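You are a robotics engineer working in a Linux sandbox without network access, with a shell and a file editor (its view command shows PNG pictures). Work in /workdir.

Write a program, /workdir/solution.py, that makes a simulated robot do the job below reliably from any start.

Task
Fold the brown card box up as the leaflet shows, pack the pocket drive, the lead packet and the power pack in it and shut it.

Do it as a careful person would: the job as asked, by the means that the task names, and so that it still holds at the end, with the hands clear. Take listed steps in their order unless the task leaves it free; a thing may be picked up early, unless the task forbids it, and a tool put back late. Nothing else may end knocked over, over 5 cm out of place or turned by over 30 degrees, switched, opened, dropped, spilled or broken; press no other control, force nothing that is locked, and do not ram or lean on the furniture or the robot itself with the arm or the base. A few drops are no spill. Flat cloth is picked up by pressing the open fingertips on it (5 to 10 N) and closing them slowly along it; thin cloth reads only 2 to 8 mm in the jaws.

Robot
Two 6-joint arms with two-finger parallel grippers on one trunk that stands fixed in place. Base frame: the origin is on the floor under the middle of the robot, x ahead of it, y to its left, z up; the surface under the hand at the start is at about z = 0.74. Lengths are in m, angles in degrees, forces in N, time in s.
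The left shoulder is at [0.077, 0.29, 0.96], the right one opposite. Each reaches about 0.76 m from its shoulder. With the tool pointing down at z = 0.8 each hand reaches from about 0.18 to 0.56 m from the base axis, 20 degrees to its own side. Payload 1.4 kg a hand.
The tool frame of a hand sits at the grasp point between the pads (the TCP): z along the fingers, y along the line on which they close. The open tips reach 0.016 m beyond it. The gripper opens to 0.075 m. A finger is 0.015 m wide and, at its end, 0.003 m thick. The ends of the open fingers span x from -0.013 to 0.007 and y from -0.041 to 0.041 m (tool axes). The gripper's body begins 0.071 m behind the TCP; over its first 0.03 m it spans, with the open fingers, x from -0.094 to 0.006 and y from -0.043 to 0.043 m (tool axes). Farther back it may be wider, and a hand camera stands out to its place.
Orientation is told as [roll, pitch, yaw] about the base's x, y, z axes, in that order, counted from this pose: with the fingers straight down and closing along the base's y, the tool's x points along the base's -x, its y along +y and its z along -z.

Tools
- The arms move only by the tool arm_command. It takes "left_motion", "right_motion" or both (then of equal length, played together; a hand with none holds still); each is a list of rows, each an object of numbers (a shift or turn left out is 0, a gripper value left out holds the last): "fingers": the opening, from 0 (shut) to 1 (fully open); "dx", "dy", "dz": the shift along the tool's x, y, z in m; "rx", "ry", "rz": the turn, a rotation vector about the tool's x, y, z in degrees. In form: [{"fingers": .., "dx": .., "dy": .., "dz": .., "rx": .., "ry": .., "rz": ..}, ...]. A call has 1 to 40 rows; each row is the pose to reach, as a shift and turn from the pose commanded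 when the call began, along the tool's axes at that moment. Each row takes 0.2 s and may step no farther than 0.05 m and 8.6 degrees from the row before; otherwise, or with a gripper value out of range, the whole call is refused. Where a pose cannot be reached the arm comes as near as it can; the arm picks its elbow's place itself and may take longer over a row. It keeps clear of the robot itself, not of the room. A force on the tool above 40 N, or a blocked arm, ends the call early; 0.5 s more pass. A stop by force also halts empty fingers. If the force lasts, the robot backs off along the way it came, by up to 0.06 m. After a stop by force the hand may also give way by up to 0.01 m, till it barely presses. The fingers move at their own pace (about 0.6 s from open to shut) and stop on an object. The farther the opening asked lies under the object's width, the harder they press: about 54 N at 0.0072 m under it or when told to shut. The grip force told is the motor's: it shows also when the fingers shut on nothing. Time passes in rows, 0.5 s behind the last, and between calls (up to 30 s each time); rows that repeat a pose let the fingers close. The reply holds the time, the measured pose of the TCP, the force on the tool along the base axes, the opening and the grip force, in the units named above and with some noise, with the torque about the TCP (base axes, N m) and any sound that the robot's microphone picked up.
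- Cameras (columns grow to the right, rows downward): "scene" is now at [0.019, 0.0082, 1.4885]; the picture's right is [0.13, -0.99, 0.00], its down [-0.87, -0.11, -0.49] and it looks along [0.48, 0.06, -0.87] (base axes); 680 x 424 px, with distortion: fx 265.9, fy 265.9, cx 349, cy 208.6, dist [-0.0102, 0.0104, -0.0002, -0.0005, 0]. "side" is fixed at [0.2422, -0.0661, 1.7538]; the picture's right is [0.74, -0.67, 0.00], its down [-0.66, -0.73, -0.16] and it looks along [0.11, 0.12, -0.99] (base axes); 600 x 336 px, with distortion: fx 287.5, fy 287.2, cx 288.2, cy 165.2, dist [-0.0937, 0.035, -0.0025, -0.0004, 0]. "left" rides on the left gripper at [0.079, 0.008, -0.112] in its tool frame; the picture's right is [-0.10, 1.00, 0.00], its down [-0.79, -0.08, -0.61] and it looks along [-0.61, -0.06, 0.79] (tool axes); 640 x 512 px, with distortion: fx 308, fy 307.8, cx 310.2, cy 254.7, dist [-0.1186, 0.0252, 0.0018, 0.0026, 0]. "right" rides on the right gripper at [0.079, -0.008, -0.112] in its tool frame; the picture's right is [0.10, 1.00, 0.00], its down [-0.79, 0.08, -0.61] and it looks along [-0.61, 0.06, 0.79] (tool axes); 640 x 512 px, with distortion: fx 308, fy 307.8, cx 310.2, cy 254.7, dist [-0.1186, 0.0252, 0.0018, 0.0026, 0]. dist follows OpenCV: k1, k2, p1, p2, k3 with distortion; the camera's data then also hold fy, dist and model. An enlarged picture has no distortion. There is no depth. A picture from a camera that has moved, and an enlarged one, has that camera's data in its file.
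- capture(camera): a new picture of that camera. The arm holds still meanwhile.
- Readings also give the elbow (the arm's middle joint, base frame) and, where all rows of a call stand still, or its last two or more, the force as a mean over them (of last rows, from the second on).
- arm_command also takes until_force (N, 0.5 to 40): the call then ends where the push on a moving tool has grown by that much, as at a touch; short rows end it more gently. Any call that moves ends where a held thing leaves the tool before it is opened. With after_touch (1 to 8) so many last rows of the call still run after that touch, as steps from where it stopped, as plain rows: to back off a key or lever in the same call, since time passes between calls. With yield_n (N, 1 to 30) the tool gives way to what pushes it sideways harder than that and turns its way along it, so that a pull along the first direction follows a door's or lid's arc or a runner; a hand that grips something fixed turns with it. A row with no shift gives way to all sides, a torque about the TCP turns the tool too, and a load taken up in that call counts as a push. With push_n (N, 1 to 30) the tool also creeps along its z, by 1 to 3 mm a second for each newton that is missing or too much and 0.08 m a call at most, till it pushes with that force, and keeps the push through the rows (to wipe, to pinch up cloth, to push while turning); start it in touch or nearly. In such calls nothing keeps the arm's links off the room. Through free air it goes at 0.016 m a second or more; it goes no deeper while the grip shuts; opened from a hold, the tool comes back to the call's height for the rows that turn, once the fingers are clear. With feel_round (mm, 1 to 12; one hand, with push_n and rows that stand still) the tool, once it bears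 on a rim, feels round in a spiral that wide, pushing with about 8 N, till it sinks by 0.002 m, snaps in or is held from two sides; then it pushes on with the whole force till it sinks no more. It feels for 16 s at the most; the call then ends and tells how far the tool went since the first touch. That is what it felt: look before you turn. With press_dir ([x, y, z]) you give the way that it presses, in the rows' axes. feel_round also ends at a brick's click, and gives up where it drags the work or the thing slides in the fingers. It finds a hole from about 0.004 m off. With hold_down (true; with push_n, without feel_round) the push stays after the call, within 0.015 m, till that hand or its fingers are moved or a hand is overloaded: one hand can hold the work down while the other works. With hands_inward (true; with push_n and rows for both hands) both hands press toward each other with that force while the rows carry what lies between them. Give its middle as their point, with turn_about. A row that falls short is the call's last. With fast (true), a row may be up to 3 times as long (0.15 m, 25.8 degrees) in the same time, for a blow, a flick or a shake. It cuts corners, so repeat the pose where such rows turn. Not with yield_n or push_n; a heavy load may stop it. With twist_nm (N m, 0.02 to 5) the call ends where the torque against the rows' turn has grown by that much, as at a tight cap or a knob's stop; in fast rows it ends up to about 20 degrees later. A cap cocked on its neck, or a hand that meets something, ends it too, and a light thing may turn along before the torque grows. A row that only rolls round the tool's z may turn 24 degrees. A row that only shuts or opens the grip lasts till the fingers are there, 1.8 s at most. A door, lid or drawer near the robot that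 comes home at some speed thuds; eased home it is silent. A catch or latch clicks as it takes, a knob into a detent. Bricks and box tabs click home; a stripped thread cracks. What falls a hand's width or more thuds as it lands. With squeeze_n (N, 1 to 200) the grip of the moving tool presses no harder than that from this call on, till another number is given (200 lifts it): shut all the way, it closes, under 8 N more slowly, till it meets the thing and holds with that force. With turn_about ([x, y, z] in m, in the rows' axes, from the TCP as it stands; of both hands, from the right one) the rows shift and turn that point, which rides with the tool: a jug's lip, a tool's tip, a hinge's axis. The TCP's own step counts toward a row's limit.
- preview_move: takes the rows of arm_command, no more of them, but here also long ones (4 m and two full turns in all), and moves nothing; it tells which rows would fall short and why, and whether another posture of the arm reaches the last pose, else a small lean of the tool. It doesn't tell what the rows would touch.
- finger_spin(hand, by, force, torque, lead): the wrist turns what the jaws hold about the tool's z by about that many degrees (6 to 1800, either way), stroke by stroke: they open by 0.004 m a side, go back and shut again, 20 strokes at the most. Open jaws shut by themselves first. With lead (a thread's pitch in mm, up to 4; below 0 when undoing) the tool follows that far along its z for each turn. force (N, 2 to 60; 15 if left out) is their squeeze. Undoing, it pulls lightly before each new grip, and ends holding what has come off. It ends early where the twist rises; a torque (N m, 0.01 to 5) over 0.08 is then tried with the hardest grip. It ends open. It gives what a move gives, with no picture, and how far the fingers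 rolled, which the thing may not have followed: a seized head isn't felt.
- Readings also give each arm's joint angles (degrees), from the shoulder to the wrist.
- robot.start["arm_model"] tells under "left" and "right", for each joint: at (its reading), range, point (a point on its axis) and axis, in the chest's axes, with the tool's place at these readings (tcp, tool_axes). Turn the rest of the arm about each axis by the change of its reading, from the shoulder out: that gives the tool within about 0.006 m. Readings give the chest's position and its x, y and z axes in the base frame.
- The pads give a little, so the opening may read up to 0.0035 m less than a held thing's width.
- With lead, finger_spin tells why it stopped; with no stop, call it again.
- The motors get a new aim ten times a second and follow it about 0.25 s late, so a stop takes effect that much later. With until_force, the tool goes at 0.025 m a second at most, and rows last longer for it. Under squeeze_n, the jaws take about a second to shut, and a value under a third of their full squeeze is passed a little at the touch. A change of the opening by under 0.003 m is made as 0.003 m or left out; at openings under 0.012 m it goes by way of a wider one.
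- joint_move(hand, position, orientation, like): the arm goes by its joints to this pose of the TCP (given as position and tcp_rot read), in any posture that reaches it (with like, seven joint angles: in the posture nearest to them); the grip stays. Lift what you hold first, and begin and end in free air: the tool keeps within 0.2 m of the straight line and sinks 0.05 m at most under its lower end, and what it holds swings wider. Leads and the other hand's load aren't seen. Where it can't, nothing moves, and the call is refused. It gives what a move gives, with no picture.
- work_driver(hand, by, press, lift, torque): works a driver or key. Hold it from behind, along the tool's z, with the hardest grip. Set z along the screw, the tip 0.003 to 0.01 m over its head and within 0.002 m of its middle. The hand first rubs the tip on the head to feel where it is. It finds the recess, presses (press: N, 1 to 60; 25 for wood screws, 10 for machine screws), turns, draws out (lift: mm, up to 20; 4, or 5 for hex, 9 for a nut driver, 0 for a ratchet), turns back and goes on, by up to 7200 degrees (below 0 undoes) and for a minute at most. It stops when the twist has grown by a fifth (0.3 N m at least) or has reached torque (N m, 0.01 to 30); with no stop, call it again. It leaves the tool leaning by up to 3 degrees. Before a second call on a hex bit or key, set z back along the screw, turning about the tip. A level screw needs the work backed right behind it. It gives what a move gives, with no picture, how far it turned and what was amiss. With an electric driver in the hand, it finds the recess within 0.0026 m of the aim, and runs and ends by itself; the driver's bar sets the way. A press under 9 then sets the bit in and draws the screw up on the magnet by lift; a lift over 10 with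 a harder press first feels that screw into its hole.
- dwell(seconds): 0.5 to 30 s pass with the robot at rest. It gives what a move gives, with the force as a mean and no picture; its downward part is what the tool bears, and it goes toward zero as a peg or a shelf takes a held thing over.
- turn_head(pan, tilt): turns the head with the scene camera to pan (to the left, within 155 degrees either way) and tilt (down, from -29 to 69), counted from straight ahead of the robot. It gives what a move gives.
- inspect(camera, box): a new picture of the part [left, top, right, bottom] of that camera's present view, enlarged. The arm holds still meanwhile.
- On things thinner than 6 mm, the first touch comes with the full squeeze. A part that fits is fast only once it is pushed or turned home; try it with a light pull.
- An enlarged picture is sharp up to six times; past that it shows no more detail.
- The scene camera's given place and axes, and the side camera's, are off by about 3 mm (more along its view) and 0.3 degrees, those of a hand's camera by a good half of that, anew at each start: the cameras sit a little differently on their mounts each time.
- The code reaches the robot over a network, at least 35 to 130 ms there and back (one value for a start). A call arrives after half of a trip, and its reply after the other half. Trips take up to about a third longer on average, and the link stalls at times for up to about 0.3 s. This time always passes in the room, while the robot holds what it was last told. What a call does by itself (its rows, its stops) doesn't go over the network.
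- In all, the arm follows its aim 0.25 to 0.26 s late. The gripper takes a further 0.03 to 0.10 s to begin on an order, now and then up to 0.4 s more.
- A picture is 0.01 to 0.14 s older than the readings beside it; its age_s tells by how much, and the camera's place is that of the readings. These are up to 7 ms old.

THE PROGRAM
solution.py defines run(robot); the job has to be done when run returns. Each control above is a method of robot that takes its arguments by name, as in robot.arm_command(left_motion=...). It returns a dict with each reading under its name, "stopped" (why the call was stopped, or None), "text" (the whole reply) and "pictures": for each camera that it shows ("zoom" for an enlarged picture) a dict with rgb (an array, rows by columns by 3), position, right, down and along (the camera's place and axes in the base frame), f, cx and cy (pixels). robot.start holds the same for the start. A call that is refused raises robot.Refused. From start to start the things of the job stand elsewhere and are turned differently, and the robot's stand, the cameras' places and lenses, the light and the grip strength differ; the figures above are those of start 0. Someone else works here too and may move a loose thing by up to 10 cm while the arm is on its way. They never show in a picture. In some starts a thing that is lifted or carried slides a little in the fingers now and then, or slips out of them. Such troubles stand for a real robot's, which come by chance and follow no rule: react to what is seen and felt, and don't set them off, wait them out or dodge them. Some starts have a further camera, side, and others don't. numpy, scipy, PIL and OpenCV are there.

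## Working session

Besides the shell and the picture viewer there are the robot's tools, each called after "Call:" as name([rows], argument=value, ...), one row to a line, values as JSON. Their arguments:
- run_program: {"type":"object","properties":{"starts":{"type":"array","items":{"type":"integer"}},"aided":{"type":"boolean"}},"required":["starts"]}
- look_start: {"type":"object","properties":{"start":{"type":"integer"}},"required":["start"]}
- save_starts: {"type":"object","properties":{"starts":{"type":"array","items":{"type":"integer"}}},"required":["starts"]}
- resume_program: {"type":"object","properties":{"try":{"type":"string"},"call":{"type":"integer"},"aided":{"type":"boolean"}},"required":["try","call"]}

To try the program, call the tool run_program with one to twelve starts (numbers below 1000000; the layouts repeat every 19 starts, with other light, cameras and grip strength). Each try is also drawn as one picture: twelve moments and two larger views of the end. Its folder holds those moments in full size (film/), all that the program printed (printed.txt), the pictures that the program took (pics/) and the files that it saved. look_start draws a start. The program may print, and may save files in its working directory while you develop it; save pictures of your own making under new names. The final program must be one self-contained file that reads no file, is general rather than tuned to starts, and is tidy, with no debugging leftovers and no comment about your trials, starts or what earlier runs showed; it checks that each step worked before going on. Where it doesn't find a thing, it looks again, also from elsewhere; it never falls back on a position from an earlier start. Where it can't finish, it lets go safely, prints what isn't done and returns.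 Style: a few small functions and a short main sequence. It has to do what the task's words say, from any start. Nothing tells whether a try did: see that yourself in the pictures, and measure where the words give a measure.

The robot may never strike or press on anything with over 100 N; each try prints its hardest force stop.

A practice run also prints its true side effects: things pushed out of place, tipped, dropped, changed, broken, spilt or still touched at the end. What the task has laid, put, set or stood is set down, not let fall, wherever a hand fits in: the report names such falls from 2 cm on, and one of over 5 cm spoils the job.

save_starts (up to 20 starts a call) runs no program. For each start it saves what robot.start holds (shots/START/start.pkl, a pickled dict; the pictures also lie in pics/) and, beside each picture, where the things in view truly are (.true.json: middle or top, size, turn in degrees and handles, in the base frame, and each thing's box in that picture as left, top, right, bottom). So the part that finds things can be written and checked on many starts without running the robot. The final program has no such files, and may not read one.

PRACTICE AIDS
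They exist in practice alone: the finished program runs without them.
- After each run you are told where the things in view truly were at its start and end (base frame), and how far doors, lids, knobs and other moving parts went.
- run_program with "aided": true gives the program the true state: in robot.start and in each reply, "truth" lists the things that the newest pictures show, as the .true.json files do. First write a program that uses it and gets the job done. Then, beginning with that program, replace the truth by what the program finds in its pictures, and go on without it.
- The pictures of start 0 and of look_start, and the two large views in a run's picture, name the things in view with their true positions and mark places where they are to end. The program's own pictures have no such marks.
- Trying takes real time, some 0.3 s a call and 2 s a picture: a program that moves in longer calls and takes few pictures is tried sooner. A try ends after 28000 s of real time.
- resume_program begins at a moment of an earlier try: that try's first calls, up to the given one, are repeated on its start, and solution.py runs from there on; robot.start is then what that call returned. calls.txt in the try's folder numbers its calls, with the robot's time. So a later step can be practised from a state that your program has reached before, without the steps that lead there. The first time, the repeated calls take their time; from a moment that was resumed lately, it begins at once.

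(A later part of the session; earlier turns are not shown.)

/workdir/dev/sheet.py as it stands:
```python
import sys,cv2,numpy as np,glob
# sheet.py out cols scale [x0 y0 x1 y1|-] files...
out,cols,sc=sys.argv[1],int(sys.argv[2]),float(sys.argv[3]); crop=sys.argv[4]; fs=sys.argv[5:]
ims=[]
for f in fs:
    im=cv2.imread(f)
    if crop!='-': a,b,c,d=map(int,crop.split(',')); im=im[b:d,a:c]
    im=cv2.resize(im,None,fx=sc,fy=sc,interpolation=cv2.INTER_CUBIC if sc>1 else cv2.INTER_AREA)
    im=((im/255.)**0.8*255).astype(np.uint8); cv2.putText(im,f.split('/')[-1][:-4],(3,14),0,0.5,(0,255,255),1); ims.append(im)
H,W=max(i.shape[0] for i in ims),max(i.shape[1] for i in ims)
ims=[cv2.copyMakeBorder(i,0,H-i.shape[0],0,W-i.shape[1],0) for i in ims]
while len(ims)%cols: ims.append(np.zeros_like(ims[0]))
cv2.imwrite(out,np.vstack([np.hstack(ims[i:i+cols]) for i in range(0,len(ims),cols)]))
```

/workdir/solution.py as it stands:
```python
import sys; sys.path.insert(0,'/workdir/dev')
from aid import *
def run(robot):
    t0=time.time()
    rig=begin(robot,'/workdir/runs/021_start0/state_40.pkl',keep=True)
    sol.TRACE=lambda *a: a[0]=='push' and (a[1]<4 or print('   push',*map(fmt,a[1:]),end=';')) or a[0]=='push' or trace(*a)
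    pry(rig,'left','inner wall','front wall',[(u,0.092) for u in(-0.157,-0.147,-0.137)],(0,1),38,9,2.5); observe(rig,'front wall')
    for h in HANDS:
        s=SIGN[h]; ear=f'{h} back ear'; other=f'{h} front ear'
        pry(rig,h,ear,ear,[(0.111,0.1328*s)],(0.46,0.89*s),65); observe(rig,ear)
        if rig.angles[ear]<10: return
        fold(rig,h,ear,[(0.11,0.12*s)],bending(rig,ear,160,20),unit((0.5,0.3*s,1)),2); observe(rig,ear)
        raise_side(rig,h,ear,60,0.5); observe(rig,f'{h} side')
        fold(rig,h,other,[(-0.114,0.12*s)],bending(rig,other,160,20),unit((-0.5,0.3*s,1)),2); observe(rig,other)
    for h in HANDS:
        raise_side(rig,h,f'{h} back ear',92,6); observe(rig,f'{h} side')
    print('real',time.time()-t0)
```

View /workdir/runs/022_start0/film.png

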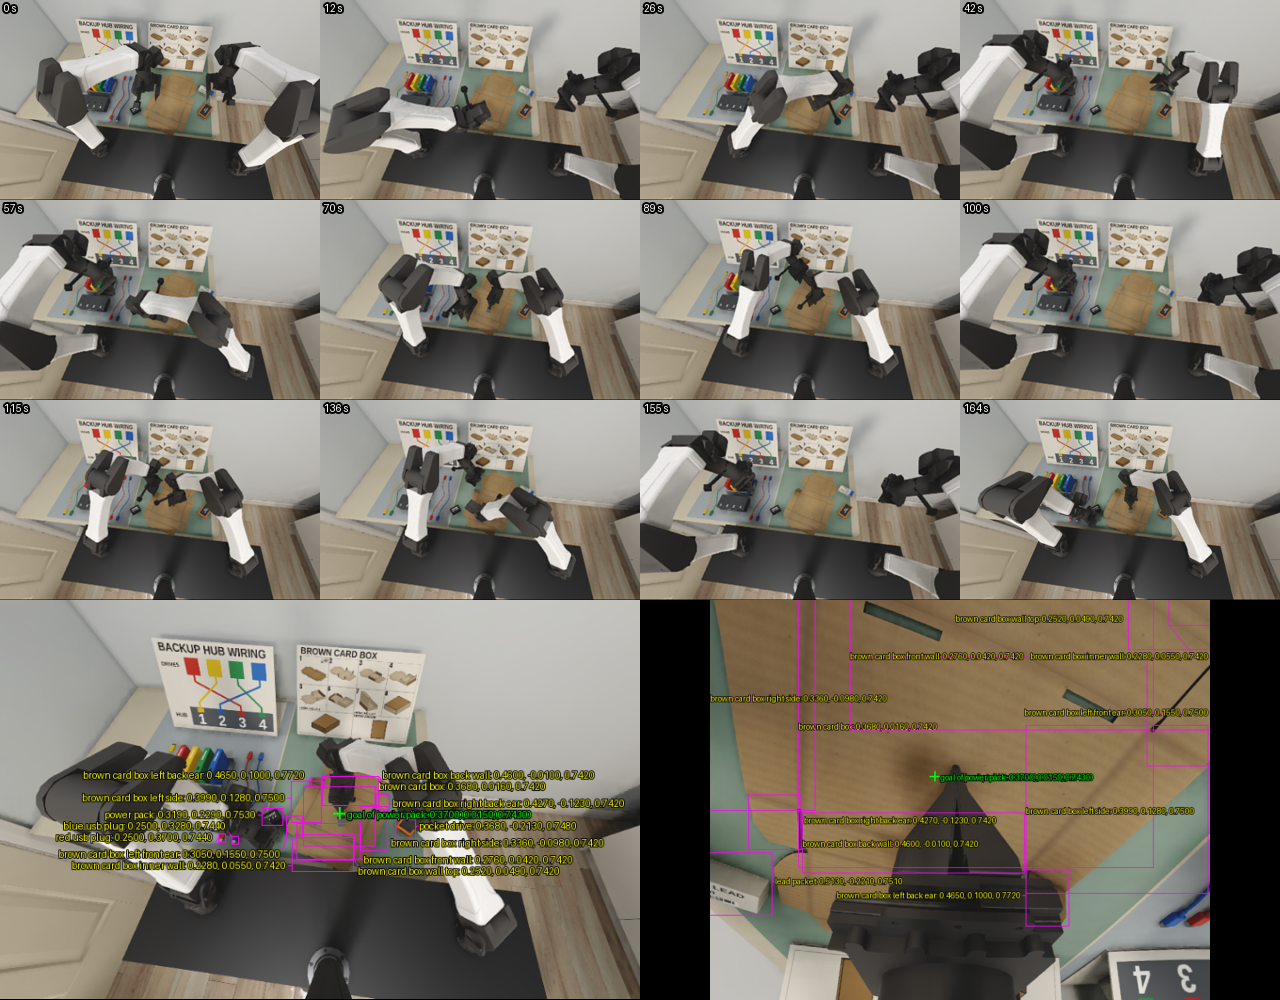

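```bash
cd /workdir; python3 dev/sheet.py /tmp/s.png 2 2.2 100,130,420,330 runs/022_start0/film/05_70s.png runs/022_start0/film/11_164s.png; python3 -c "
import cv2; print(cv2.imread('/workdir/runs/022_start0/film/11_164s.png').shape)"; tail -4 runs/022_start0/calls.txt
```

```text
(400, 640, 3)
72 155.4 s inspect
73 155.5 s inspect
74 162.3 s arm_command
75 164.0 s arm_command
```

View /tmp/s.png

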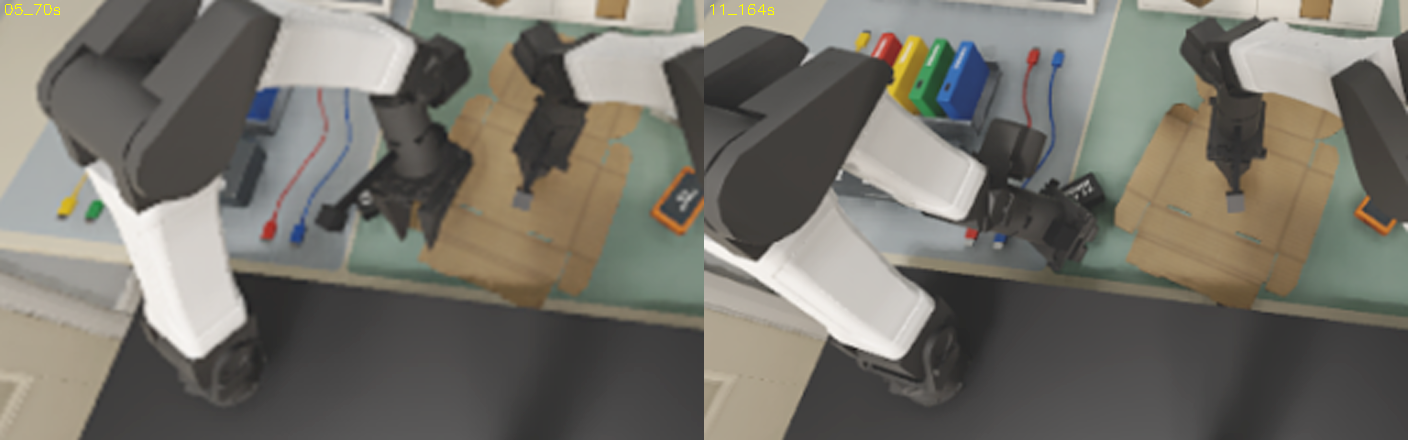

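```bash
cd /workdir; cat dev/skills.py; for r in 009 010 012; do echo == $r; tail -n +3 runs/${r}_start0/solution.py | cut -c1-200 | head -24; cut -c1-110 runs/${r}_start0/printed.txt | head -34; done
```

```text
from ctl2 import *
from model import frames,PANELS
TIP=(0,0,0.016)
def unit(a): a=np.asarray(a,float); return a/np.linalg.norm(a)
def hold(c,h,p,lean,F=20,yaw=0):
    H=lambda z: tool(c.B,[*p,z],yaw,lean)
    c.go(**{h:H(0.07)},fingers={h:0}); c.go(**{h:H(0.012)},step=0.02)
    c.go(**{h:[H(0.004),H(0.003),(H(0.002),np.array([0,0,-F]),TIP)]},step=0.003,turn=1.5)
def unhold(c,h,p,lean,yaw=0):
    H=lambda z: tool(c.B,[*p,z],yaw,lean)
    c.go(**{h:H(0.003)},step=0.008); c.go(**{h:H(0.09)})
class Edge:
    def __init__(s,c,h,panel,pt,n,yaw0=0,w=0.04):
        s.c,s.h,s.panel,s.pt,s.n,s.w=c,h,panel,np.array([*pt,0.]),unit([*n,0]),w
        y=np.degrees(np.arctan2(-s.n[0],s.n[1])); s.yaw=(y-yaw0+90)%180-90+yaw0
        sg=np.sign(np.array([-np.sin(np.radians(s.yaw)),np.cos(np.radians(s.yaw))])@s.n[:2]); s.A=(0.002,sg*(w/2+0.001),0.016)
    def pose(s,a=0,out=0,z=0,lean=15,N=0,Fz=0,Ft=0):
        F=frames({s.panel:a})[s.panel]; n=F[:3,:3]@s.n
        M=tool(s.c.B,app(F,s.pt)+s.n*out+[0,0,z],s.yaw,s.n[:2]*lean,s.A)
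        return (M,s.c.B[:3,:3]@(-N*n+[0,0,Fz]+Ft*F[:3,2]),s.A)
    def engage(s,N,lean=15):
        c,h=s.c,s.h
        c.go(**{h:s.pose(0,0.007,0.06,lean)},fingers={h:s.w/0.075}); c.go(**{h:s.pose(0,0.007,0.008,lean)},step=0.02)
        c.go(**{h:[s.pose(0,0.006,0.002,lean),s.pose(0,0.005,0,lean,0,-3),s.pose(0,0,0,lean,3,-4),s.pose(0,0,0,lean,N,-4)]},step=0.008)
def qof(c,h,M,true=True): return c.arm[h].ik(M,c.q(h),true=true)[0]
def load(c,h):
    """joint offsets between command and reading"""
    return qof(c,h,c.cmd[h],False)-qof(c,h,read_pose(c.r,h),False)
def force(c,h,pt=TIP):
    a=c.arm[h]; A,p,ax=a.fk(c.q(h)); J=np.cross(ax,app(A,pt)-p); w=1/np.array([1.5,1.5,1.5,.15,.15,.1])
    return np.linalg.lstsq(J*w[:,None],KP*load(c,h)*w,rcond=None)[0]@c.B[:3,:3]
def servo(c,h,M,gain=1.,step=0.01,**kw):
    a=c.arm[h]; q=qof(c,h,M)+gain*load(c,h)
    return c.go(**{h:a.true(q)},step=step,**kw)
== 009
def run(robot):
    c=Ctl(robot,pickle.load(open('/workdir/dev/cal0.pkl','rb'))); B=c.B; c.pics=robot.start['pictures']
    c.sync()
    A=(0.002,0.0385,0.016); TIP=(0,0,0.016)
    f=lambda *F: B[:3,:3]@np.array(F,float)
    L=lambda v,z,u=0,lean=5: tool(B,[u,v,z],0,(0,lean),A)
    H=lambda z: tool(B,[0,0.0,z],0,(0,-30))
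    c.go(left=L(0.155,0.1),right=H(0.1),fingers={'right':0})
    c.shot()
    c.go(right=H(0.012),step=0.02)
    c.go(right=[H(0.004),H(0.003),(H(0.002),f(0,0,-20),TIP)],step=0.003,turn=1.5); c.say('r','right')
    first=True
    for N in (6,12):
      for lean in (-5,3,10,20,30):
        c.go(left=L(0.147,0.01,0,lean),step=0.02)
        c.go(left=[L(0.145,0.002,0,lean),(L(0.144,0,0,lean),f(0,0,-3),A),(L(0.1394,0,0,lean),f(0,-3,-4),A),(L(0.1394,0,0,lean),f(0,-N,-4),A)],step=0.008); c.say(f'N {N} lean {lean}','left',A)
        if N==12 and lean in (3,20):
            q=project(robot.capture(camera='left')['pictures']['left'],app(read_pose(c.r,'left'),A))
            robot.inspect(camera='left',box=[int(q[0]-50),int(q[1]-40),int(q[0]+50),int(q[1]+40)])
        c.go(left=[(L(0.1394,0,0,lean),f(0,-N,0),A),(L(0.139,0.007,0,lean),f(0,-N,2),A)],step=0.003); c.say('     up','left',A)
        c.go(left=L(0.15,0.005,0,lean),step=0.03); c.say('     rel')
    pickle.dump((robot.start,c.log),open('log.pkl','wb'))
6 r: r at [-3.6 -4.9 -0.6] aim [ -5.3 -42.  -25.6] F [ 0.3  1.9 18.1]  box [0. 0.] 0 (0.741, 0)
8 N 6 lean -5: l at [ -1.2 142.4   7.8] aim [  4.9 116.3  -6.7] F [ 4.9  9.3 15.5]  box [0. 0.] 0 (0.741, 0)
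9      up: l at [ -0.1 124.1   5.9] aim [  0.2 120.7   4.8] F [-1.9  1.3  0.9]  box [0. 0.] 0 (0.741, 0)
10      rel:  box [0. 0.] 0 (0.741, 0)
12 N 6 lean 3: l at [  2.4 138.4  -1.1] aim [  4.1 117.5  -3.9] F [-4.4  7.4  5.4]  box [0. 0.] 0 (0.741, 0)
13      up: l at [  2.4 138.2   5.2] aim [ -0.5 119.5   6.7] F [ 0.3  4.8 -2.6] ls=7 box [0. 0.] 0 (0.741, 0)
14      rel:  box [0. 0.] 0 (0.741, 0)
16 N 6 lean 10: l at [  1.6 138.4  -0.5] aim [  3.3 119.   -1.8] F [0.7 7.9 2. ]  box [0. 0.] 0 (0.741, 0)
17      up: l at [  1.2 138.3   5.2] aim [ -1.2 118.8   8.7] F [ 4.   5.4 -2.9] ls=7 box [0. 0.] 0 (0.741, 0)
18      rel:  box [0. 0.] 0 (0.741, 0)
20 N 6 lean 20: l at [  2.1 138.5  -0.4] aim [  2.3 121.6   0.5] F [-4.6  5.6  4.1]  box [0. 0.] 0 (0.741, 0)
21      up: l at [  1.6 137.8   6. ] aim [ -2.4 118.5  11.7] F [ 3.6  6.8 -2.4] ls=8 box [0. 0.] 0 (0.741, 0)
22      rel:  box [0. 0.] 0 (0.741, 0)
24 N 6 lean 30: l at [  3.2 138.3  -0. ] aim [  1.7 124.5   1.9] F [1.7 6.7 3.5]  box [0. 0.] 0 (0.741, 0)
25      up: l at [ -3.1 121.   13.1] aim [ -3.3 118.9  14.8] F [ 5.5  0.7 -2.1]  box [0. 0.] 0 (0.741, 0)
26      rel:  box [0. 0.] 0 (0.741, 0)
28 N 12 lean -5: l at [ -0.3 139.5   6.6] aim [ 6.5 96.1 -8.6] F [-1.8 17.1 16.9]  box [0. 0.] 0 (0.741, 0)
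29      up: l at [  0.7 111.7   2.7] aim [  1.7 100.6   2.3] F [ 1.6  0.1 -0.5]  box [0. 0.] 0 (0.741, 0)
30      rel:  box [0. 0.] 0 (0.741, 0)
32 N 12 lean 3: l at [  1.2 136.   -0.9] aim [ 4.9 97.1 -3.7] F [ 3.8 12.   4.8]  box [0. 0.] 0 (0.741, 0)
33      up: l at [  1.5 135.5   5.7] aim [ 0.3 99.2  6.7] F [ 0.4 11.8 -2.6] ls=7 box [ 0.3 -1. ] 0 (0.741, 0)
34      rel:  box [ 0.3 -1. ] 0 (0.741, 0)
36 N 12 lean 10: l at [  0.4 136.   -0.3] aim [ 3.3 98.8  0.3] F [ 2.2 10.1  1.6]  box [ 0.3 -1. ] 0 (0.741, 0
37      up: l at [  0.3 135.2   5.8] aim [-1.2 98.7 10.8] F [ 1.  11.3 -2.4] ls=8 box [ 0.3 -1. ] 0 (0.741, 0)
38      rel: ls=1 box [ 0.3 -1. ] 0 (0.741, 0)
40 N 12 lean 20: l at [  2.3 135.6  -0.4] aim [  1.1 102.3   5.2] F [ 0.7 10.4  5.5]  box [ 0.3 -1. ] 0 (0.741
41      up: l at [  1.5 135.3   5.5] aim [-3.5 99.3 16.6] F [-1.1 10.2 -2.5] ls=7 box [ 0.3 -1. ] 0 (0.741, 0)
42      rel:  box [ 0.3 -1. ] 0 (0.741, 0)
44 N 12 lean 30: l at [  0.9 135.5  -0.1] aim [ -0.3 106.6   8.8] F [-2.2 10.8  4.3]  box [ 0.3 -1. ] 0 (0.741
45      up: l at [  0.5 134.7   7.3] aim [ -5.2 101.2  22.1] F [ 0.7 11.4 -2.5] ls=8 box [ 0.3 -1. ] 0 (0.741,
46      rel:  box [ 0.3 -1. ] 0 (0.741, 0)
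== 010
def run(robot):
    c=Ctl(robot,pickle.load(open('/workdir/dev/cal0.pkl','rb'))); B=c.B; c.pics=robot.start['pictures']
    c.sync()
    A=(0.002,0.0385,0.016); TIP=(0,0,0.016)
    f=lambda *F: B[:3,:3]@np.array(F,float)
    L=lambda v,z,u=0,lean=15: tool(B,[u,v,z],0,(0,lean),A)
    H=lambda z: tool(B,[0,0.0,z],0,(0,-30))
    c.go(left=L(0.155,0.1),right=H(0.1),fingers={'right':0})
    c.shot()
    c.go(right=H(0.012),step=0.02)
    c.go(right=[H(0.004),H(0.003),(H(0.002),f(0,0,-20),TIP)],step=0.003,turn=1.5); c.say('r','right')
    N=10; r=0.0427
    c.go(left=L(0.147,0.01),step=0.02)
    c.go(left=[L(0.145,0.002),(L(0.144,0),f(0,0,-3),A),(L(0.1394,0),f(0,-3,-4),A),(L(0.1394,0),f(0,-N,-4),A),(L(0.1394,0),f(0,-N,0),A)],step=0.008)
    for a in np.radians([10,20,30,40]):
        c.go(left=(L(0.0967+r*np.cos(a),r*np.sin(a)),f(0,-N*np.cos(a),-N*np.sin(a)+2.5),A),step=0.003); c.say('up','left',A)
    c.go(left=L(0.15,0.02),step=0.03); c.say('     rel')
    c.wait(8); c.say('     8s')
    P=(0.002,0.003,0.016)
    def E(a,r,dz=0):
        a=np.radians(a); return tool(B,[0,0.0967+r*np.cos(a)+0.0013*np.sin(a),0.0013+r*np.sin(a)+dz],0,(0,30),P)
    c.go(left=E(0,0.06,0.06),fingers={'left':0}); c.go(left=[E(0,0.06,0.005),E(0,0.05,0),E(0,0.037,0)],step=0.005); c.say('under','left',P)
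    for tgt,t in ((60,0),(90,0),(90,0),(90,10),(110,0),(130,0),(130,10),(150,0)):
        c.go(left=[E(a,0.035) for a in range(10,tgt+1,10)]+[(E(tgt,0.035),f(0,-2.5*np.sin(np.radians(tgt)),2.5*np.cos(np.radians(tgt))),P)],step=0.01)
6 r: r at [-4.  -3.5  0.2] aim [ -5.3 -42.  -25.6] F [ 0.  -0.1 17. ]  box [0. 0.] 0 (0.741, 0)
9 up: l at [  2.2 135.7   6. ] aim [ -1.2 105.9  11.9] F [ 3.   7.8 -2.4] ls=8 box [ 0.6 -1.9] 0 (0.741, 0)
10 up: l at [  2.6 134.6  11. ] aim [  0.2 105.8  17.7] F [ 0.   9.  -3.6] ls=14 box [ 0.6 -1.9] 0 (0.741, 0)
11 up: l at [  1.1 108.2  21.2] aim [  1.6 105.4  23.1] F [ 0.8  0.  -1.7]  box [ 0.6 -1.9] 0 (0.741, 0)
12 up: l at [  2.4 105.1  27.2] aim [  2.9 104.7  27.7] F [ 2.3  0.9 -0.6]  box [ 0.6 -1.9] 0 (0.741, 0)
13      rel:  box [ 0.6 -1.9] 0 (0.741, 0)
14      8s:  box [ 0.6 -1.9] 0 (0.741, 0)
16 under: l at [ -0.4 138.9   0.8] aim [  0.  133.7   1.3] F [3.1 4.4 2.1]  box [ 0.6 -1.9] 0 (0.741, 0)
17 push 60 0: l at [ -1.3 109.   35.7] aim [ -1.3 108.1  35.8] F [-1.   0.6  0.4]  box [ 0.6 -1.9] 0 (0.741, 0
18    rel: ls=-0 box [ 0.6 -1.9] 0 (0.741, 0)
19    8s: ls=0 box [ 0.6 -1.9] 0 (0.741, 0)
20 push 90 0: l at [-0.7 92.5 40. ] aim [-0.3 91.5 39.3] F [ 5.   1.  -1.3]  box [ 0.6 -1.9] 0 (0.741, 0)
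21    rel: ls=0 box [ 0.6 -1.9] 0 (0.741, 0)
22    8s: ls=0 box [ 0.6 -1.9] 0 (0.741, 0)
23 push 90 0: l at [-0.9 92.1 39.3] aim [-0.3 91.5 39.3] F [-2.3 -0.4  0.4]  box [ 0.6 -1.9] 0 (0.741, 0)
24    rel: ls=0 box [ 0.6 -1.9] 0 (0.741, 0)
25    8s: ls=0 box [ 0.6 -1.9] 0 (0.741, 0)
27 push 90 10: l at [-0.9 91.7 38.5] aim [-0.3 91.5 39.3] F [1.2 0.4 0.2]  box [ 0.6 -1.9] 0 (0.741, 0)
28    rel: ls=0 box [ 0.6 -1.9] 0 (0.741, 0)
29    8s: ls=0 box [ 0.6 -1.9] 0 (0.741, 0)
30 push 110 0: l at [-0.4 82.9 35.4] aim [ 0.3 80.9 35.9] F [ 1.9  0.2 -1. ]  box [ 0.6 -1.9] 0 (0.741, 0)
31    rel: ls=0 box [ 0.6 -1.9] 0 (0.741, 0)
32    8s: ls=0 box [ 0.6 -1.9] 0 (0.741, 0)
33 push 130 0: l at [-0.7 73.4 28.3] aim [ 0.9 72.1 28.4] F [1.  1.1 0.7]  box [ 0.6 -1.9] 0 (0.741, 0)
34    rel: ls=0 box [ 0.6 -1.9] 0 (0.741, 0)
35    8s: ls=0 box [ 0.6 -1.9] 0 (0.741, 0)
37 push 130 10: l at [ 1.5 72.1 28.4] aim [ 0.9 72.1 28.4] F [-1.  -0.1  1.3]  box [ 0.6 -1.9] 0 (0.741, 0)
38    rel: ls=0 box [ 0.6 -1.9] 0 (0.741, 0)
39    8s: ls=0 box [ 0.6 -1.9] 0 (0.741, 0)
40 push 150 0: l at [ 0.6 65.8 17.2] aim [ 1.3 66.3 17.6] F [-3.5  0.6  0.7]  box [ 0.6 -1.9] 0 (0.741, 0)
41    rel: ls=0 box [ 0.6 -1.9] 0 (0.741, 0)
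42    8s: ls=0 box [ 0.6 -1.9] 0 (0.741, 0)
43    30s: ls=0 box [ 0.6 -1.9] 0 (0.741, 0)
== 012
def run(robot):
    c=Ctl(robot,pickle.load(open('/workdir/dev/cal0.pkl','rb'))); B=c.B; c.pics=robot.start['pictures']
    c.sync(); c.shot()
    hold(c,'left',(0,0),(0,30),22)
    for panel,pt,n,N,yaw0,Ft in (('rfe',(-0.1262,-0.116),(-1,0),7,-90,1.5),('rbe',(0.111,-0.1328),(0.46,-0.89),7,0,1.5),('rs',(0,-0.1394),(0,-1),13,0,6)):
        e=Edge(c,'right',panel,pt,n,yaw0); e.engage(N); c.say(panel,'right',e.A)
        for a in (8,16,25,35,45,55,65):
            c.go(right=e.pose(a,N=N,Ft=Ft*min(1,a/30)),step=0.006); c.say(f'  {a}','right',e.A,keys=[panel,'rs'])
        c.go(right=e.pose(a,0.025,0),step=0.03); c.say('rel')
        c.go(right=e.pose(a,0.025,0.04),step=0.03)
   unreachable right 0.1731 [ 63.3   2.7 142.2  30.1 106.3 118. ]
   ! right None ["row 7 (row 7: the arm would meet the robot's body; short by 0.012 m and 3.0 degrees)"]
   unreachable right 0.1735 [ 63.4  14.  146.5  14.6 106.2 118. ]
   ! right None ["row 2 (row 2: the arm would meet the robot's body; short by 0.017 m and 2.0 degrees)"]
   unreachable right 0.1727 [ 63.2  15.5 146.8  12.7 106.2 118. ]
   unreachable right 0.1718 [ 63.   16.1 146.8  12.1 106.1 118. ]
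   unreachable right 0.1677 [ 61.8  16.3 146.6  11.8 106.  118. ]
   unreachable right 0.1677 [ 61.8  16.3 146.6  11.8 106.  118. ]
   ! right None ["row 1 (row 1: the arm would meet the robot's body; short by 0.006 m and 1.0 degrees)"]
9 rfe: r at [-126.8 -175.    63.3] aim [-126.8 -175.    63.3] F [ 0.5 -0.8  1.7]  box [0. 0.] 0 (0.741, 0)
   unreachable right 0.1673 [ 61.7  14.4 146.2  14.1 106.  118. ]
   ! right None ["row 1 (row 1: the arm would meet the robot's body; short by 0.007 m and 1.0 degrees)"]
10   8: r at [-126.8 -175.    63.2] aim [-126.8 -175.    63.2] F [ 0.2 -0.2  0.3] rfe=-0 rs=0 box [0. 0.] 0 (0
   unreachable right 0.1661 [ 61.4  12.6 145.7  16.3 106.  118. ]
   ! right None ["row 1 (row 1: the arm would meet the robot's body; short by 0.006 m and 2.0 degrees)"]
11   16: r at [-126.9 -175.    63.2] aim [-126.9 -175.    63.2] F [ 0.2 -0.1  0.4] rfe=-0 rs=0 box [0. 0.] 0 (
   unreachable right 0.1637 [ 60.7  10.8 145.   18.6 106.  118. ]
   ! right None ["row 1 (row 1: the arm would meet the robot's body; short by 0.005 m and 2.0 degrees)"]
12   25: r at [-126.9 -175.    63.2] aim [-126.9 -175.    63.2] F [-0.5 -0.5  1.2] rfe=-0 rs=0 box [0. 0.] 0 (
   unreachable right 0.1598 [ 59.7   9.1 144.1  20.9 105.9 118. ]
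   ! right None ["row 1 (row 1: the arm would meet the robot's body; short by 0.006 m and 2.0 degrees)"]
13   35: r at [-126.8 -175.1   63.2] aim [-126.8 -175.1   63.2] F [ 1.  -0.3  1.3] rfe=-0 rs=0 box [0. 0.] 0 (
   unreachable right 0.1549 [ 58.4   7.8 143.1  22.8 105.8 118. ]
   ! right None ["row 1 (row 1: the arm would meet the robot's body; short by 0.006 m and 3.0 degrees)"]
14   45: r at [-126.8 -175.1   63.2] aim [-126.8 -175.1   63.2] F [ 0.  -0.7  0.4] rfe=-0 rs=0 box [0. 0.] 0 (
   unreachable right 0.149 [ 56.8   7.  142.   24.2 105.6 118. ]
15   55: r at [-105.5 -154.4   39.9] aim [-106.1 -153.9   39.9] F [-0.1 -1.7  0.7] rfe=-0 rs=0 box [0. 0.] 0 (
   unreachable right 0.1425 [ 55.    6.5 141.   25.3 105.4 118. ]
16   65: r at [ -99.7 -153.8   42.5] aim [-101.1 -153.    44.3] F [ 0.3  0.4 -1.4] rfe=-0 rs=0 box [0. 0.] 0 (
   unreachable right 0.1625 [ 60.4   5.  142.5  26.7 106.  118. ]
   ! right None ["row 1 (row 1: the arm would meet the robot's body; short by 0.006 m and 1.0 degrees)"]
17 rel:  box [0. 0.] 0 (0.741, 0)
   unreachable right 0.1622 [ 60.3  -1.7 137.8  38.1 106.1 118. ]
   ! right None ["row 1 (row 1: the arm would meet the robot's body; short by 0.021 m and 2.0 degrees)"]
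```

```bash
cd /workdir && ls && wc -l dev/src/*.py dev/*.py
```

```text
dev
last.sh
pics
runs
shots
solution.py
start0
   139 dev/src/10_geometry.py
   133 dev/src/20_arm.py
   189 dev/src/30_rig.py
   319 dev/src/40_vision.py
   258 dev/src/50_skills.py
    66 dev/aid.py
    45 dev/arm.py
    30 dev/base.py
    40 dev/ctl.py
    85 dev/ctl2.py
    26 dev/kin.py
    56 dev/mock.py
    89 dev/model.py
    13 dev/sheet.py
    34 dev/skills.py
  1038 dev/sol.py
  2560 total
```

```bash
cd /workdir && cat dev/src/10_geometry.py dev/src/20_arm.py
```

```text
"""Fold the flat card box, pack three things in it and shut it.

Lengths are in m and angles in degrees unless noted; a pose is a 4 x 4 matrix. The box frame
has its origin under the middle of the box's floor: x toward the lid, y to the left, z up.
"""
import itertools

import cv2
import numpy as np
from scipy.spatial.transform import Rotation

TABLE = 0.74
CARD = 0.0026
HANDS = ('left', 'right')
SIGN = {'left': 1, 'right': -1}
OTHER = {'left': 'right', 'right': 'left'}
X, Y, Z = np.eye(3)
DOWN = np.diag([-1.0, 1.0, -1.0])
TIP = np.array([0.001, 0.0, 0.016])
MAX_OPENING = 0.075


class Setback(Exception):
    """A step could not be planned or did not work."""


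# ---------------------------------------------------------------- geometry

def unit(v):
    return np.asarray(v, float) / np.linalg.norm(v, axis=-1, keepdims=True)


def turn(axis, degrees):
    """Rotation matrices about an axis."""
    return Rotation.from_rotvec(np.multiply.outer(degrees, unit(axis)), degrees=True).as_matrix()


def pose(rotation=np.eye(3), place=(0, 0, 0), point=(0, 0, 0)):
    """Poses with that rotation whose own `point` lies at `place`."""
    origin = np.asarray(place, float) - (rotation @ np.asarray(point, float)[..., None])[..., 0]
    result = np.zeros(origin.shape[:-1] + (4, 4))
    result[..., :3, :3], result[..., :3, 3], result[..., 3, 3] = rotation, origin, 1
    return result


def flat_pose(x, y, yaw, z=TABLE):
    return pose(turn(Z, yaw), (x, y, z))


def yaw_of(frame):
    return np.degrees(np.arctan2(frame[1, 0], frame[0, 0]))


def carry(frame, points):
    """Points of a frame, seen from outside it."""
    points = np.asarray(points, float)
    if points.ndim == 1:
        return frame[..., :3, :3] @ points + frame[..., :3, 3]
    return points @ np.swapaxes(frame[..., :3, :3], -1, -2) + frame[..., None, :3, 3]


def shifted(frame, shift):
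    return pose(place=shift) @ frame


def twist(six):
    """The pose given by a shift and a rotation vector in radians."""
    return pose(cv2.Rodrigues(np.array(six[3:], float))[0], six[:3])


def mismatch(a, b):
    """Shift and rotation vector (radians) from pose b to pose a."""
    return np.r_[a[:3, 3] - b[:3, 3], Rotation.from_matrix(a[:3, :3] @ b[:3, :3].T).as_rotvec()]


inv = np.linalg.inv


# ---------------------------------------------------------------- the card blank

def blank_panels():
    """Each panel's parent, a point and the axis of its crease, and its outline when flat."""
    def mirrored(outline):
        return [(x, -y) for x, y in outline[::-1]]

    def whole(half):
        return half + mirrored(half)

    panels = {
        'floor': (None, (0, 0), X, whole([(-74, 96.7), (74, 96.7)])),
        'front wall': ('floor', (-74, 0), Y, whole([(-117, 98.2), (-74, 98.2)])),
        'wall top': ('front wall', (-116.5, 0), Y, whole([(-124, 93.6), (-117, 93.8)])),
        'inner wall': ('wall top', (-123.8, 0), Y, whole(
            [(-164.5, 36), (-167.5, 38), (-167.5, 69), (-164.5, 71), (-164.5, 91), (-124, 93.6)])),
        'back wall': ('floor', (74, 0), -Y, whole([(74, 96.6), (117.2, 96.6)])),
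        'lid': ('back wall', (116.5, 0), -Y, whole([(117.2, 93), (254.6, 93)])),
        'flap': ('lid', (253.7, 0), -Y, whole([(254, 86.4), (289.4, 75.6)]))}
    outlines = {
        'side': [(-70.6, 96.7), (-71.4, 99.8), (-71.4, 139.4), (71.4, 139.4), (71.4, 99.8), (70.6, 96.7)],
        'front ear': [(-70.6, 99.8), (-126.2, 99.8), (-126.2, 127.8), (-106, 137.8), (-70.6, 137.8)],
        'back ear': [(70.6, 99.8), (70.6, 137.8), (101.6, 137.8), (121.4, 127.5), (121.4, 99.8)],
        'wing': [(123.5, 92), (125.5, 100), (131.5, 108), (143, 116.5), (161.5, 126.6), (234.7, 126.6),
                 (247.5, 92)]}
    for hand, s in SIGN.items():
        for part, parent, point, axis in (('side', 'floor', (0, 96.7 * s), X * s),
                                          ('front ear', f'{hand} side', (-70.6, 0), Y),
                                          ('back ear', f'{hand} side', (70.6, 0), -Y),
                                          ('wing', 'lid', (0, 92 * s), X * s)):
            outline = outlines[part] if s > 0 else mirrored(outlines[part])
            panels[f'{hand} {part}'] = parent, point, axis, outline
    return {name: (parent, np.r_[np.array(point) / 1000, CARD / 2], axis, np.array(outline) / 1000)
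            for name, (parent, point, axis, outline) in panels.items()}


PANELS = blank_panels()


def panel_frames(place, angles):
    """For each panel, the pose that takes its flat outline to where it is."""
    frames = {'floor': place}
    for name, (parent, point, axis, _) in PANELS.items():
        if parent:
            bend = cv2.Rodrigues(axis * np.radians(angles.get(name, 0.0)))[0]
            frames[name] = frames[parent] @ pose(bend, point, point)
    return frames


def panel_block(name, frame):
    """The block around a panel: its pose and half size."""
    low, high = PANELS[name][3].min(0), PANELS[name][3].max(0)
    return frame @ pose(place=np.r_[(low + high) / 2, CARD / 2]), np.r_[(high - low) / 2, CARD / 2]


def block_distance(points, block):
    frame, half = block
    beyond = np.abs((points - frame[:3, 3]) @ frame[:3, :3]) - half
    return np.linalg.norm(np.maximum(beyond, 0), axis=-1) + np.minimum(beyond.max(-1), 0)


# ---------------------------------------------------------------- the arms

JOINTS = [0, 1, 3, 4, 5, 6]
STIFFNESS = np.array([280.0, 420.0, 330.0, 14.0, 13.0, 10.0])  # N m per radian


def hand_balls(opening):
    """Balls (x, y, z, radius) that cover the hand, in the tool frame; the fingers come first."""
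    finger = []
    for z, back, thick in ((13, -6, 3), (7, -12, 4), (0, -18, 6), (-7, -24, 8), (-15, -31, 11),
                           (-25, -44, 16), (-37, -64, 23), (-50, -94, 25)):
        radius = max(thick / 2, 2.5)
        for x in np.linspace(back + radius, 6 - radius, int((6 - back) / (2 * radius)) + 1):
            finger += [(x, s * (opening * 500 + thick / 2), z, radius) for s in (1, -1)]
    rail = [(x, y, -68, 15) for x in (-81, -56, -31, -7) for y in (-32, -11, 11, 32)]
    motor = [(-44, 0, z, 31) for z in (-105, -135, -165)] + [(-80, 0, -92, 18)]
    camera = [(x, 0, -120, 11) for x in (0, 20, 40, 60)] + [(85, 0, -118, 21)]
    return np.array(finger + rail + motor + camera) / 1000


FINGER_BALLS = len(hand_balls(0)) - 25


class Arm:
    """One arm's kinematics (radians), with a fitted model of how the tool lies off its readings."""
    # Expected sizes of the joint offsets, the camera's mount error, the stand's error and the sag.
    SPREAD = np.r_[0.02, 0.02, 0.02, 0.06, 0.02, 0.03, [0.0015] * 3, [0.003] * 3, [0.012] * 3, [0.012] * 3,
                   0.003, 0.003, 0.008, 0.015]

    def __init__(self, model, chest, mount):
        self.mount = mount
        self.given = np.radians(model['at'])[JOINTS]
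        self.limits = np.radians(model['range'])[JOINTS]
        self.points = np.array(model['point'])[JOINTS] + chest
        self.axes = unit(np.array(model['axis'])[JOINTS])
        self.tool = pose(Rotation.from_matrix(np.array(model['tool_axes']).T).as_matrix(), model['tcp'] + chest)
        self.errors = np.zeros(len(self.SPREAD))
        self.straight, self.pivots, axes = self.forward(np.zeros(6))
        self.mirror = np.sign(axes[0][2])

    def forward(self, joints):
        """The tool's pose as read, and each joint's point and axis."""
        rotation, shift, points, axes = np.eye(3), np.zeros(3), np.empty((6, 3)), np.empty((6, 3))
        for i in range(6):
            points[i], axes[i] = rotation @ self.points[i] + shift, rotation @ self.axes[i]
            rotation = rotation @ cv2.Rodrigues(self.axes[i] * (joints[i] - self.given[i]))[0]
            shift = points[i] - rotation @ self.points[i]
        return pose(rotation, shift) @ self.tool, points, axes

    def true_pose(self, joints, errors=None):
        errors = self.errors if errors is None else errors
        tool, points, axes = self.forward(joints)
        middles = np.array([(points[1] + points[2]) / 2, (points[2] + points[3]) / 2, points[4],
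                            carry(tool, (-0.044, 0, -0.09))])
        weights = np.array([14.0, 10.0, 9.0, 9.0])
        bent = joints + errors[:6]
        for j in range(1, 5):
            lever = weights[j - 1:] @ (middles[j - 1:] - points[j])
            bent[j] += errors[17 + j] * (lever[0] * axes[j][1] - lever[1] * axes[j][0])
        stand = pose(place=points[0]) @ twist(errors[12:18]) @ pose(place=-points[0])
        return stand @ self.forward(bent)[0]

    def camera(self, joints, errors=None):
        errors = self.errors if errors is None else errors
        return self.true_pose(joints, errors) @ self.mount @ twist(errors[6:12])

    def calibrate(self, samples):
        """Fit the errors to pairs of joint readings and camera poses; return each pair's misfit."""
        weight, ahead = np.array([1, 1, 1, 0.2, 0.2, 0.2]) / 0.0006, pose(place=0.2 * Z)

        def residual(errors):
            return np.r_[np.ravel([mismatch(self.camera(joints, errors) @ ahead, camera @ ahead) * weight
                                   for joints, camera in samples]), errors / self.SPREAD]

        for _ in range(3):
            now = residual(self.errors)
            slope = np.array([residual(self.errors + step) - now for step in np.eye(len(self.errors)) * 1e-5])
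            self.errors = self.errors - np.linalg.lstsq(slope.T / 1e-5, now, rcond=None)[0]
        return np.linalg.norm(residual(self.errors)[:6 * len(samples)].reshape(-1, 6), axis=1) * 0.0006

    def inverse(self, tools):
        """Joints for any number of read poses, their degrees of slack, and balls over the links."""
        base, shoulder, elbow, wrist, pan, roll = self.pivots
        cross = np.array([roll[0], pan[1], pan[2]])
        motion = tools @ inv(self.straight)
        centre = carry(motion, cross)
        swing = np.arctan2(centre[..., 1] - base[1], centre[..., 0] - base[0])
        out = np.stack([np.cos(swing), np.sin(swing), 0 * swing], -1)
        local = np.stack([out, np.cross(Z, out), 0 * out + Z], -2) @ motion[..., :3, :3]
        pitch = np.arctan2(self.mirror * local[..., 0, 1], self.mirror * local[..., 2, 1])
        ahead = np.sin(pitch)[..., None] * out + np.cos(pitch)[..., None] * Z
        across = np.cos(pitch)[..., None] * out - np.sin(pitch)[..., None] * Z
        at_wrist = centre - ahead * (cross - wrist)[2] - across * (cross - wrist)[0]
        at_shoulder = base + out * (shoulder - base)[0] + Z * (shoulder - base)[2]
        span = at_wrist - at_shoulder
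        upper, fore = np.hypot(*(elbow - shoulder)[::2]), np.hypot(*(wrist - elbow)[::2])
        cosine = ((span ** 2).sum(-1) - upper ** 2 - fore ** 2) / (2 * upper * fore)
        bend = np.arccos(np.clip(cosine, -1, 1))
        lift = np.arctan2((span * out).sum(-1), span[..., 2]) - np.arctan2(fore * np.sin(bend),
                                                                         upper + fore * np.cos(bend))
        first = lift - np.arctan2(*(elbow - shoulder)[::2])
        both = lift + bend - np.arctan2(*(wrist - elbow)[::2])
        joints = np.stack([self.mirror * swing, first, both - first, (pitch - both + np.pi) % (2 * np.pi) - np.pi,
                           np.arccos(np.clip(local[..., 1, 1], -1, 1)),
                           np.arctan2(self.mirror * local[..., 1, 0], -self.mirror * local[..., 1, 2])], -1)
        slack = np.minimum(joints - self.limits[:, 0], self.limits[:, 1] - joints).min(-1)
        at_elbow = at_shoulder + upper * (np.sin(lift)[..., None] * out + np.cos(lift)[..., None] * Z)
        links = [centre - across * 0.04, at_wrist] + [at_wrist + (at_elbow - at_wrist) * s for s in (0.2, 0.45, 0.7, 1)]
        links = np.stack(links, -2)
        return joints, np.degrees(np.minimum(slack, bend / 2 - 0.1)), np.concatenate([links, 0 * links[..., :1] + 0.046], -1)

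    def joints_for(self, tool, force=None, point=TIP):
        """The joints to command so that the tool truly has that pose and pushes with that force."""
        guess = tool
        for _ in range(4):
            joints = self.inverse(guess)[0]
            guess = guess @ inv(self.true_pose(joints)) @ tool
        if force is not None:
            joints = joints + self.levers(joints, point) @ force / STIFFNESS
        return np.clip(joints, self.limits[:, 0] + 0.01, self.limits[:, 1] - 0.01)

    def levers(self, joints, point):
        tool, points, axes = self.forward(joints)
        return np.cross(axes, carry(tool, point) - points)

    def balls(self, tools, opening):
        """Slack of the joints and balls over hand and forearm, for any number of true poses."""
        _, slack, links = self.inverse(tools)
        hand = hand_balls(opening)
        centres = carry(tools, hand[:, :3])
        return slack, np.concatenate([np.concatenate([centres, 0 * centres[..., :1] + hand[:, 3:]], -1), links], -2)
```

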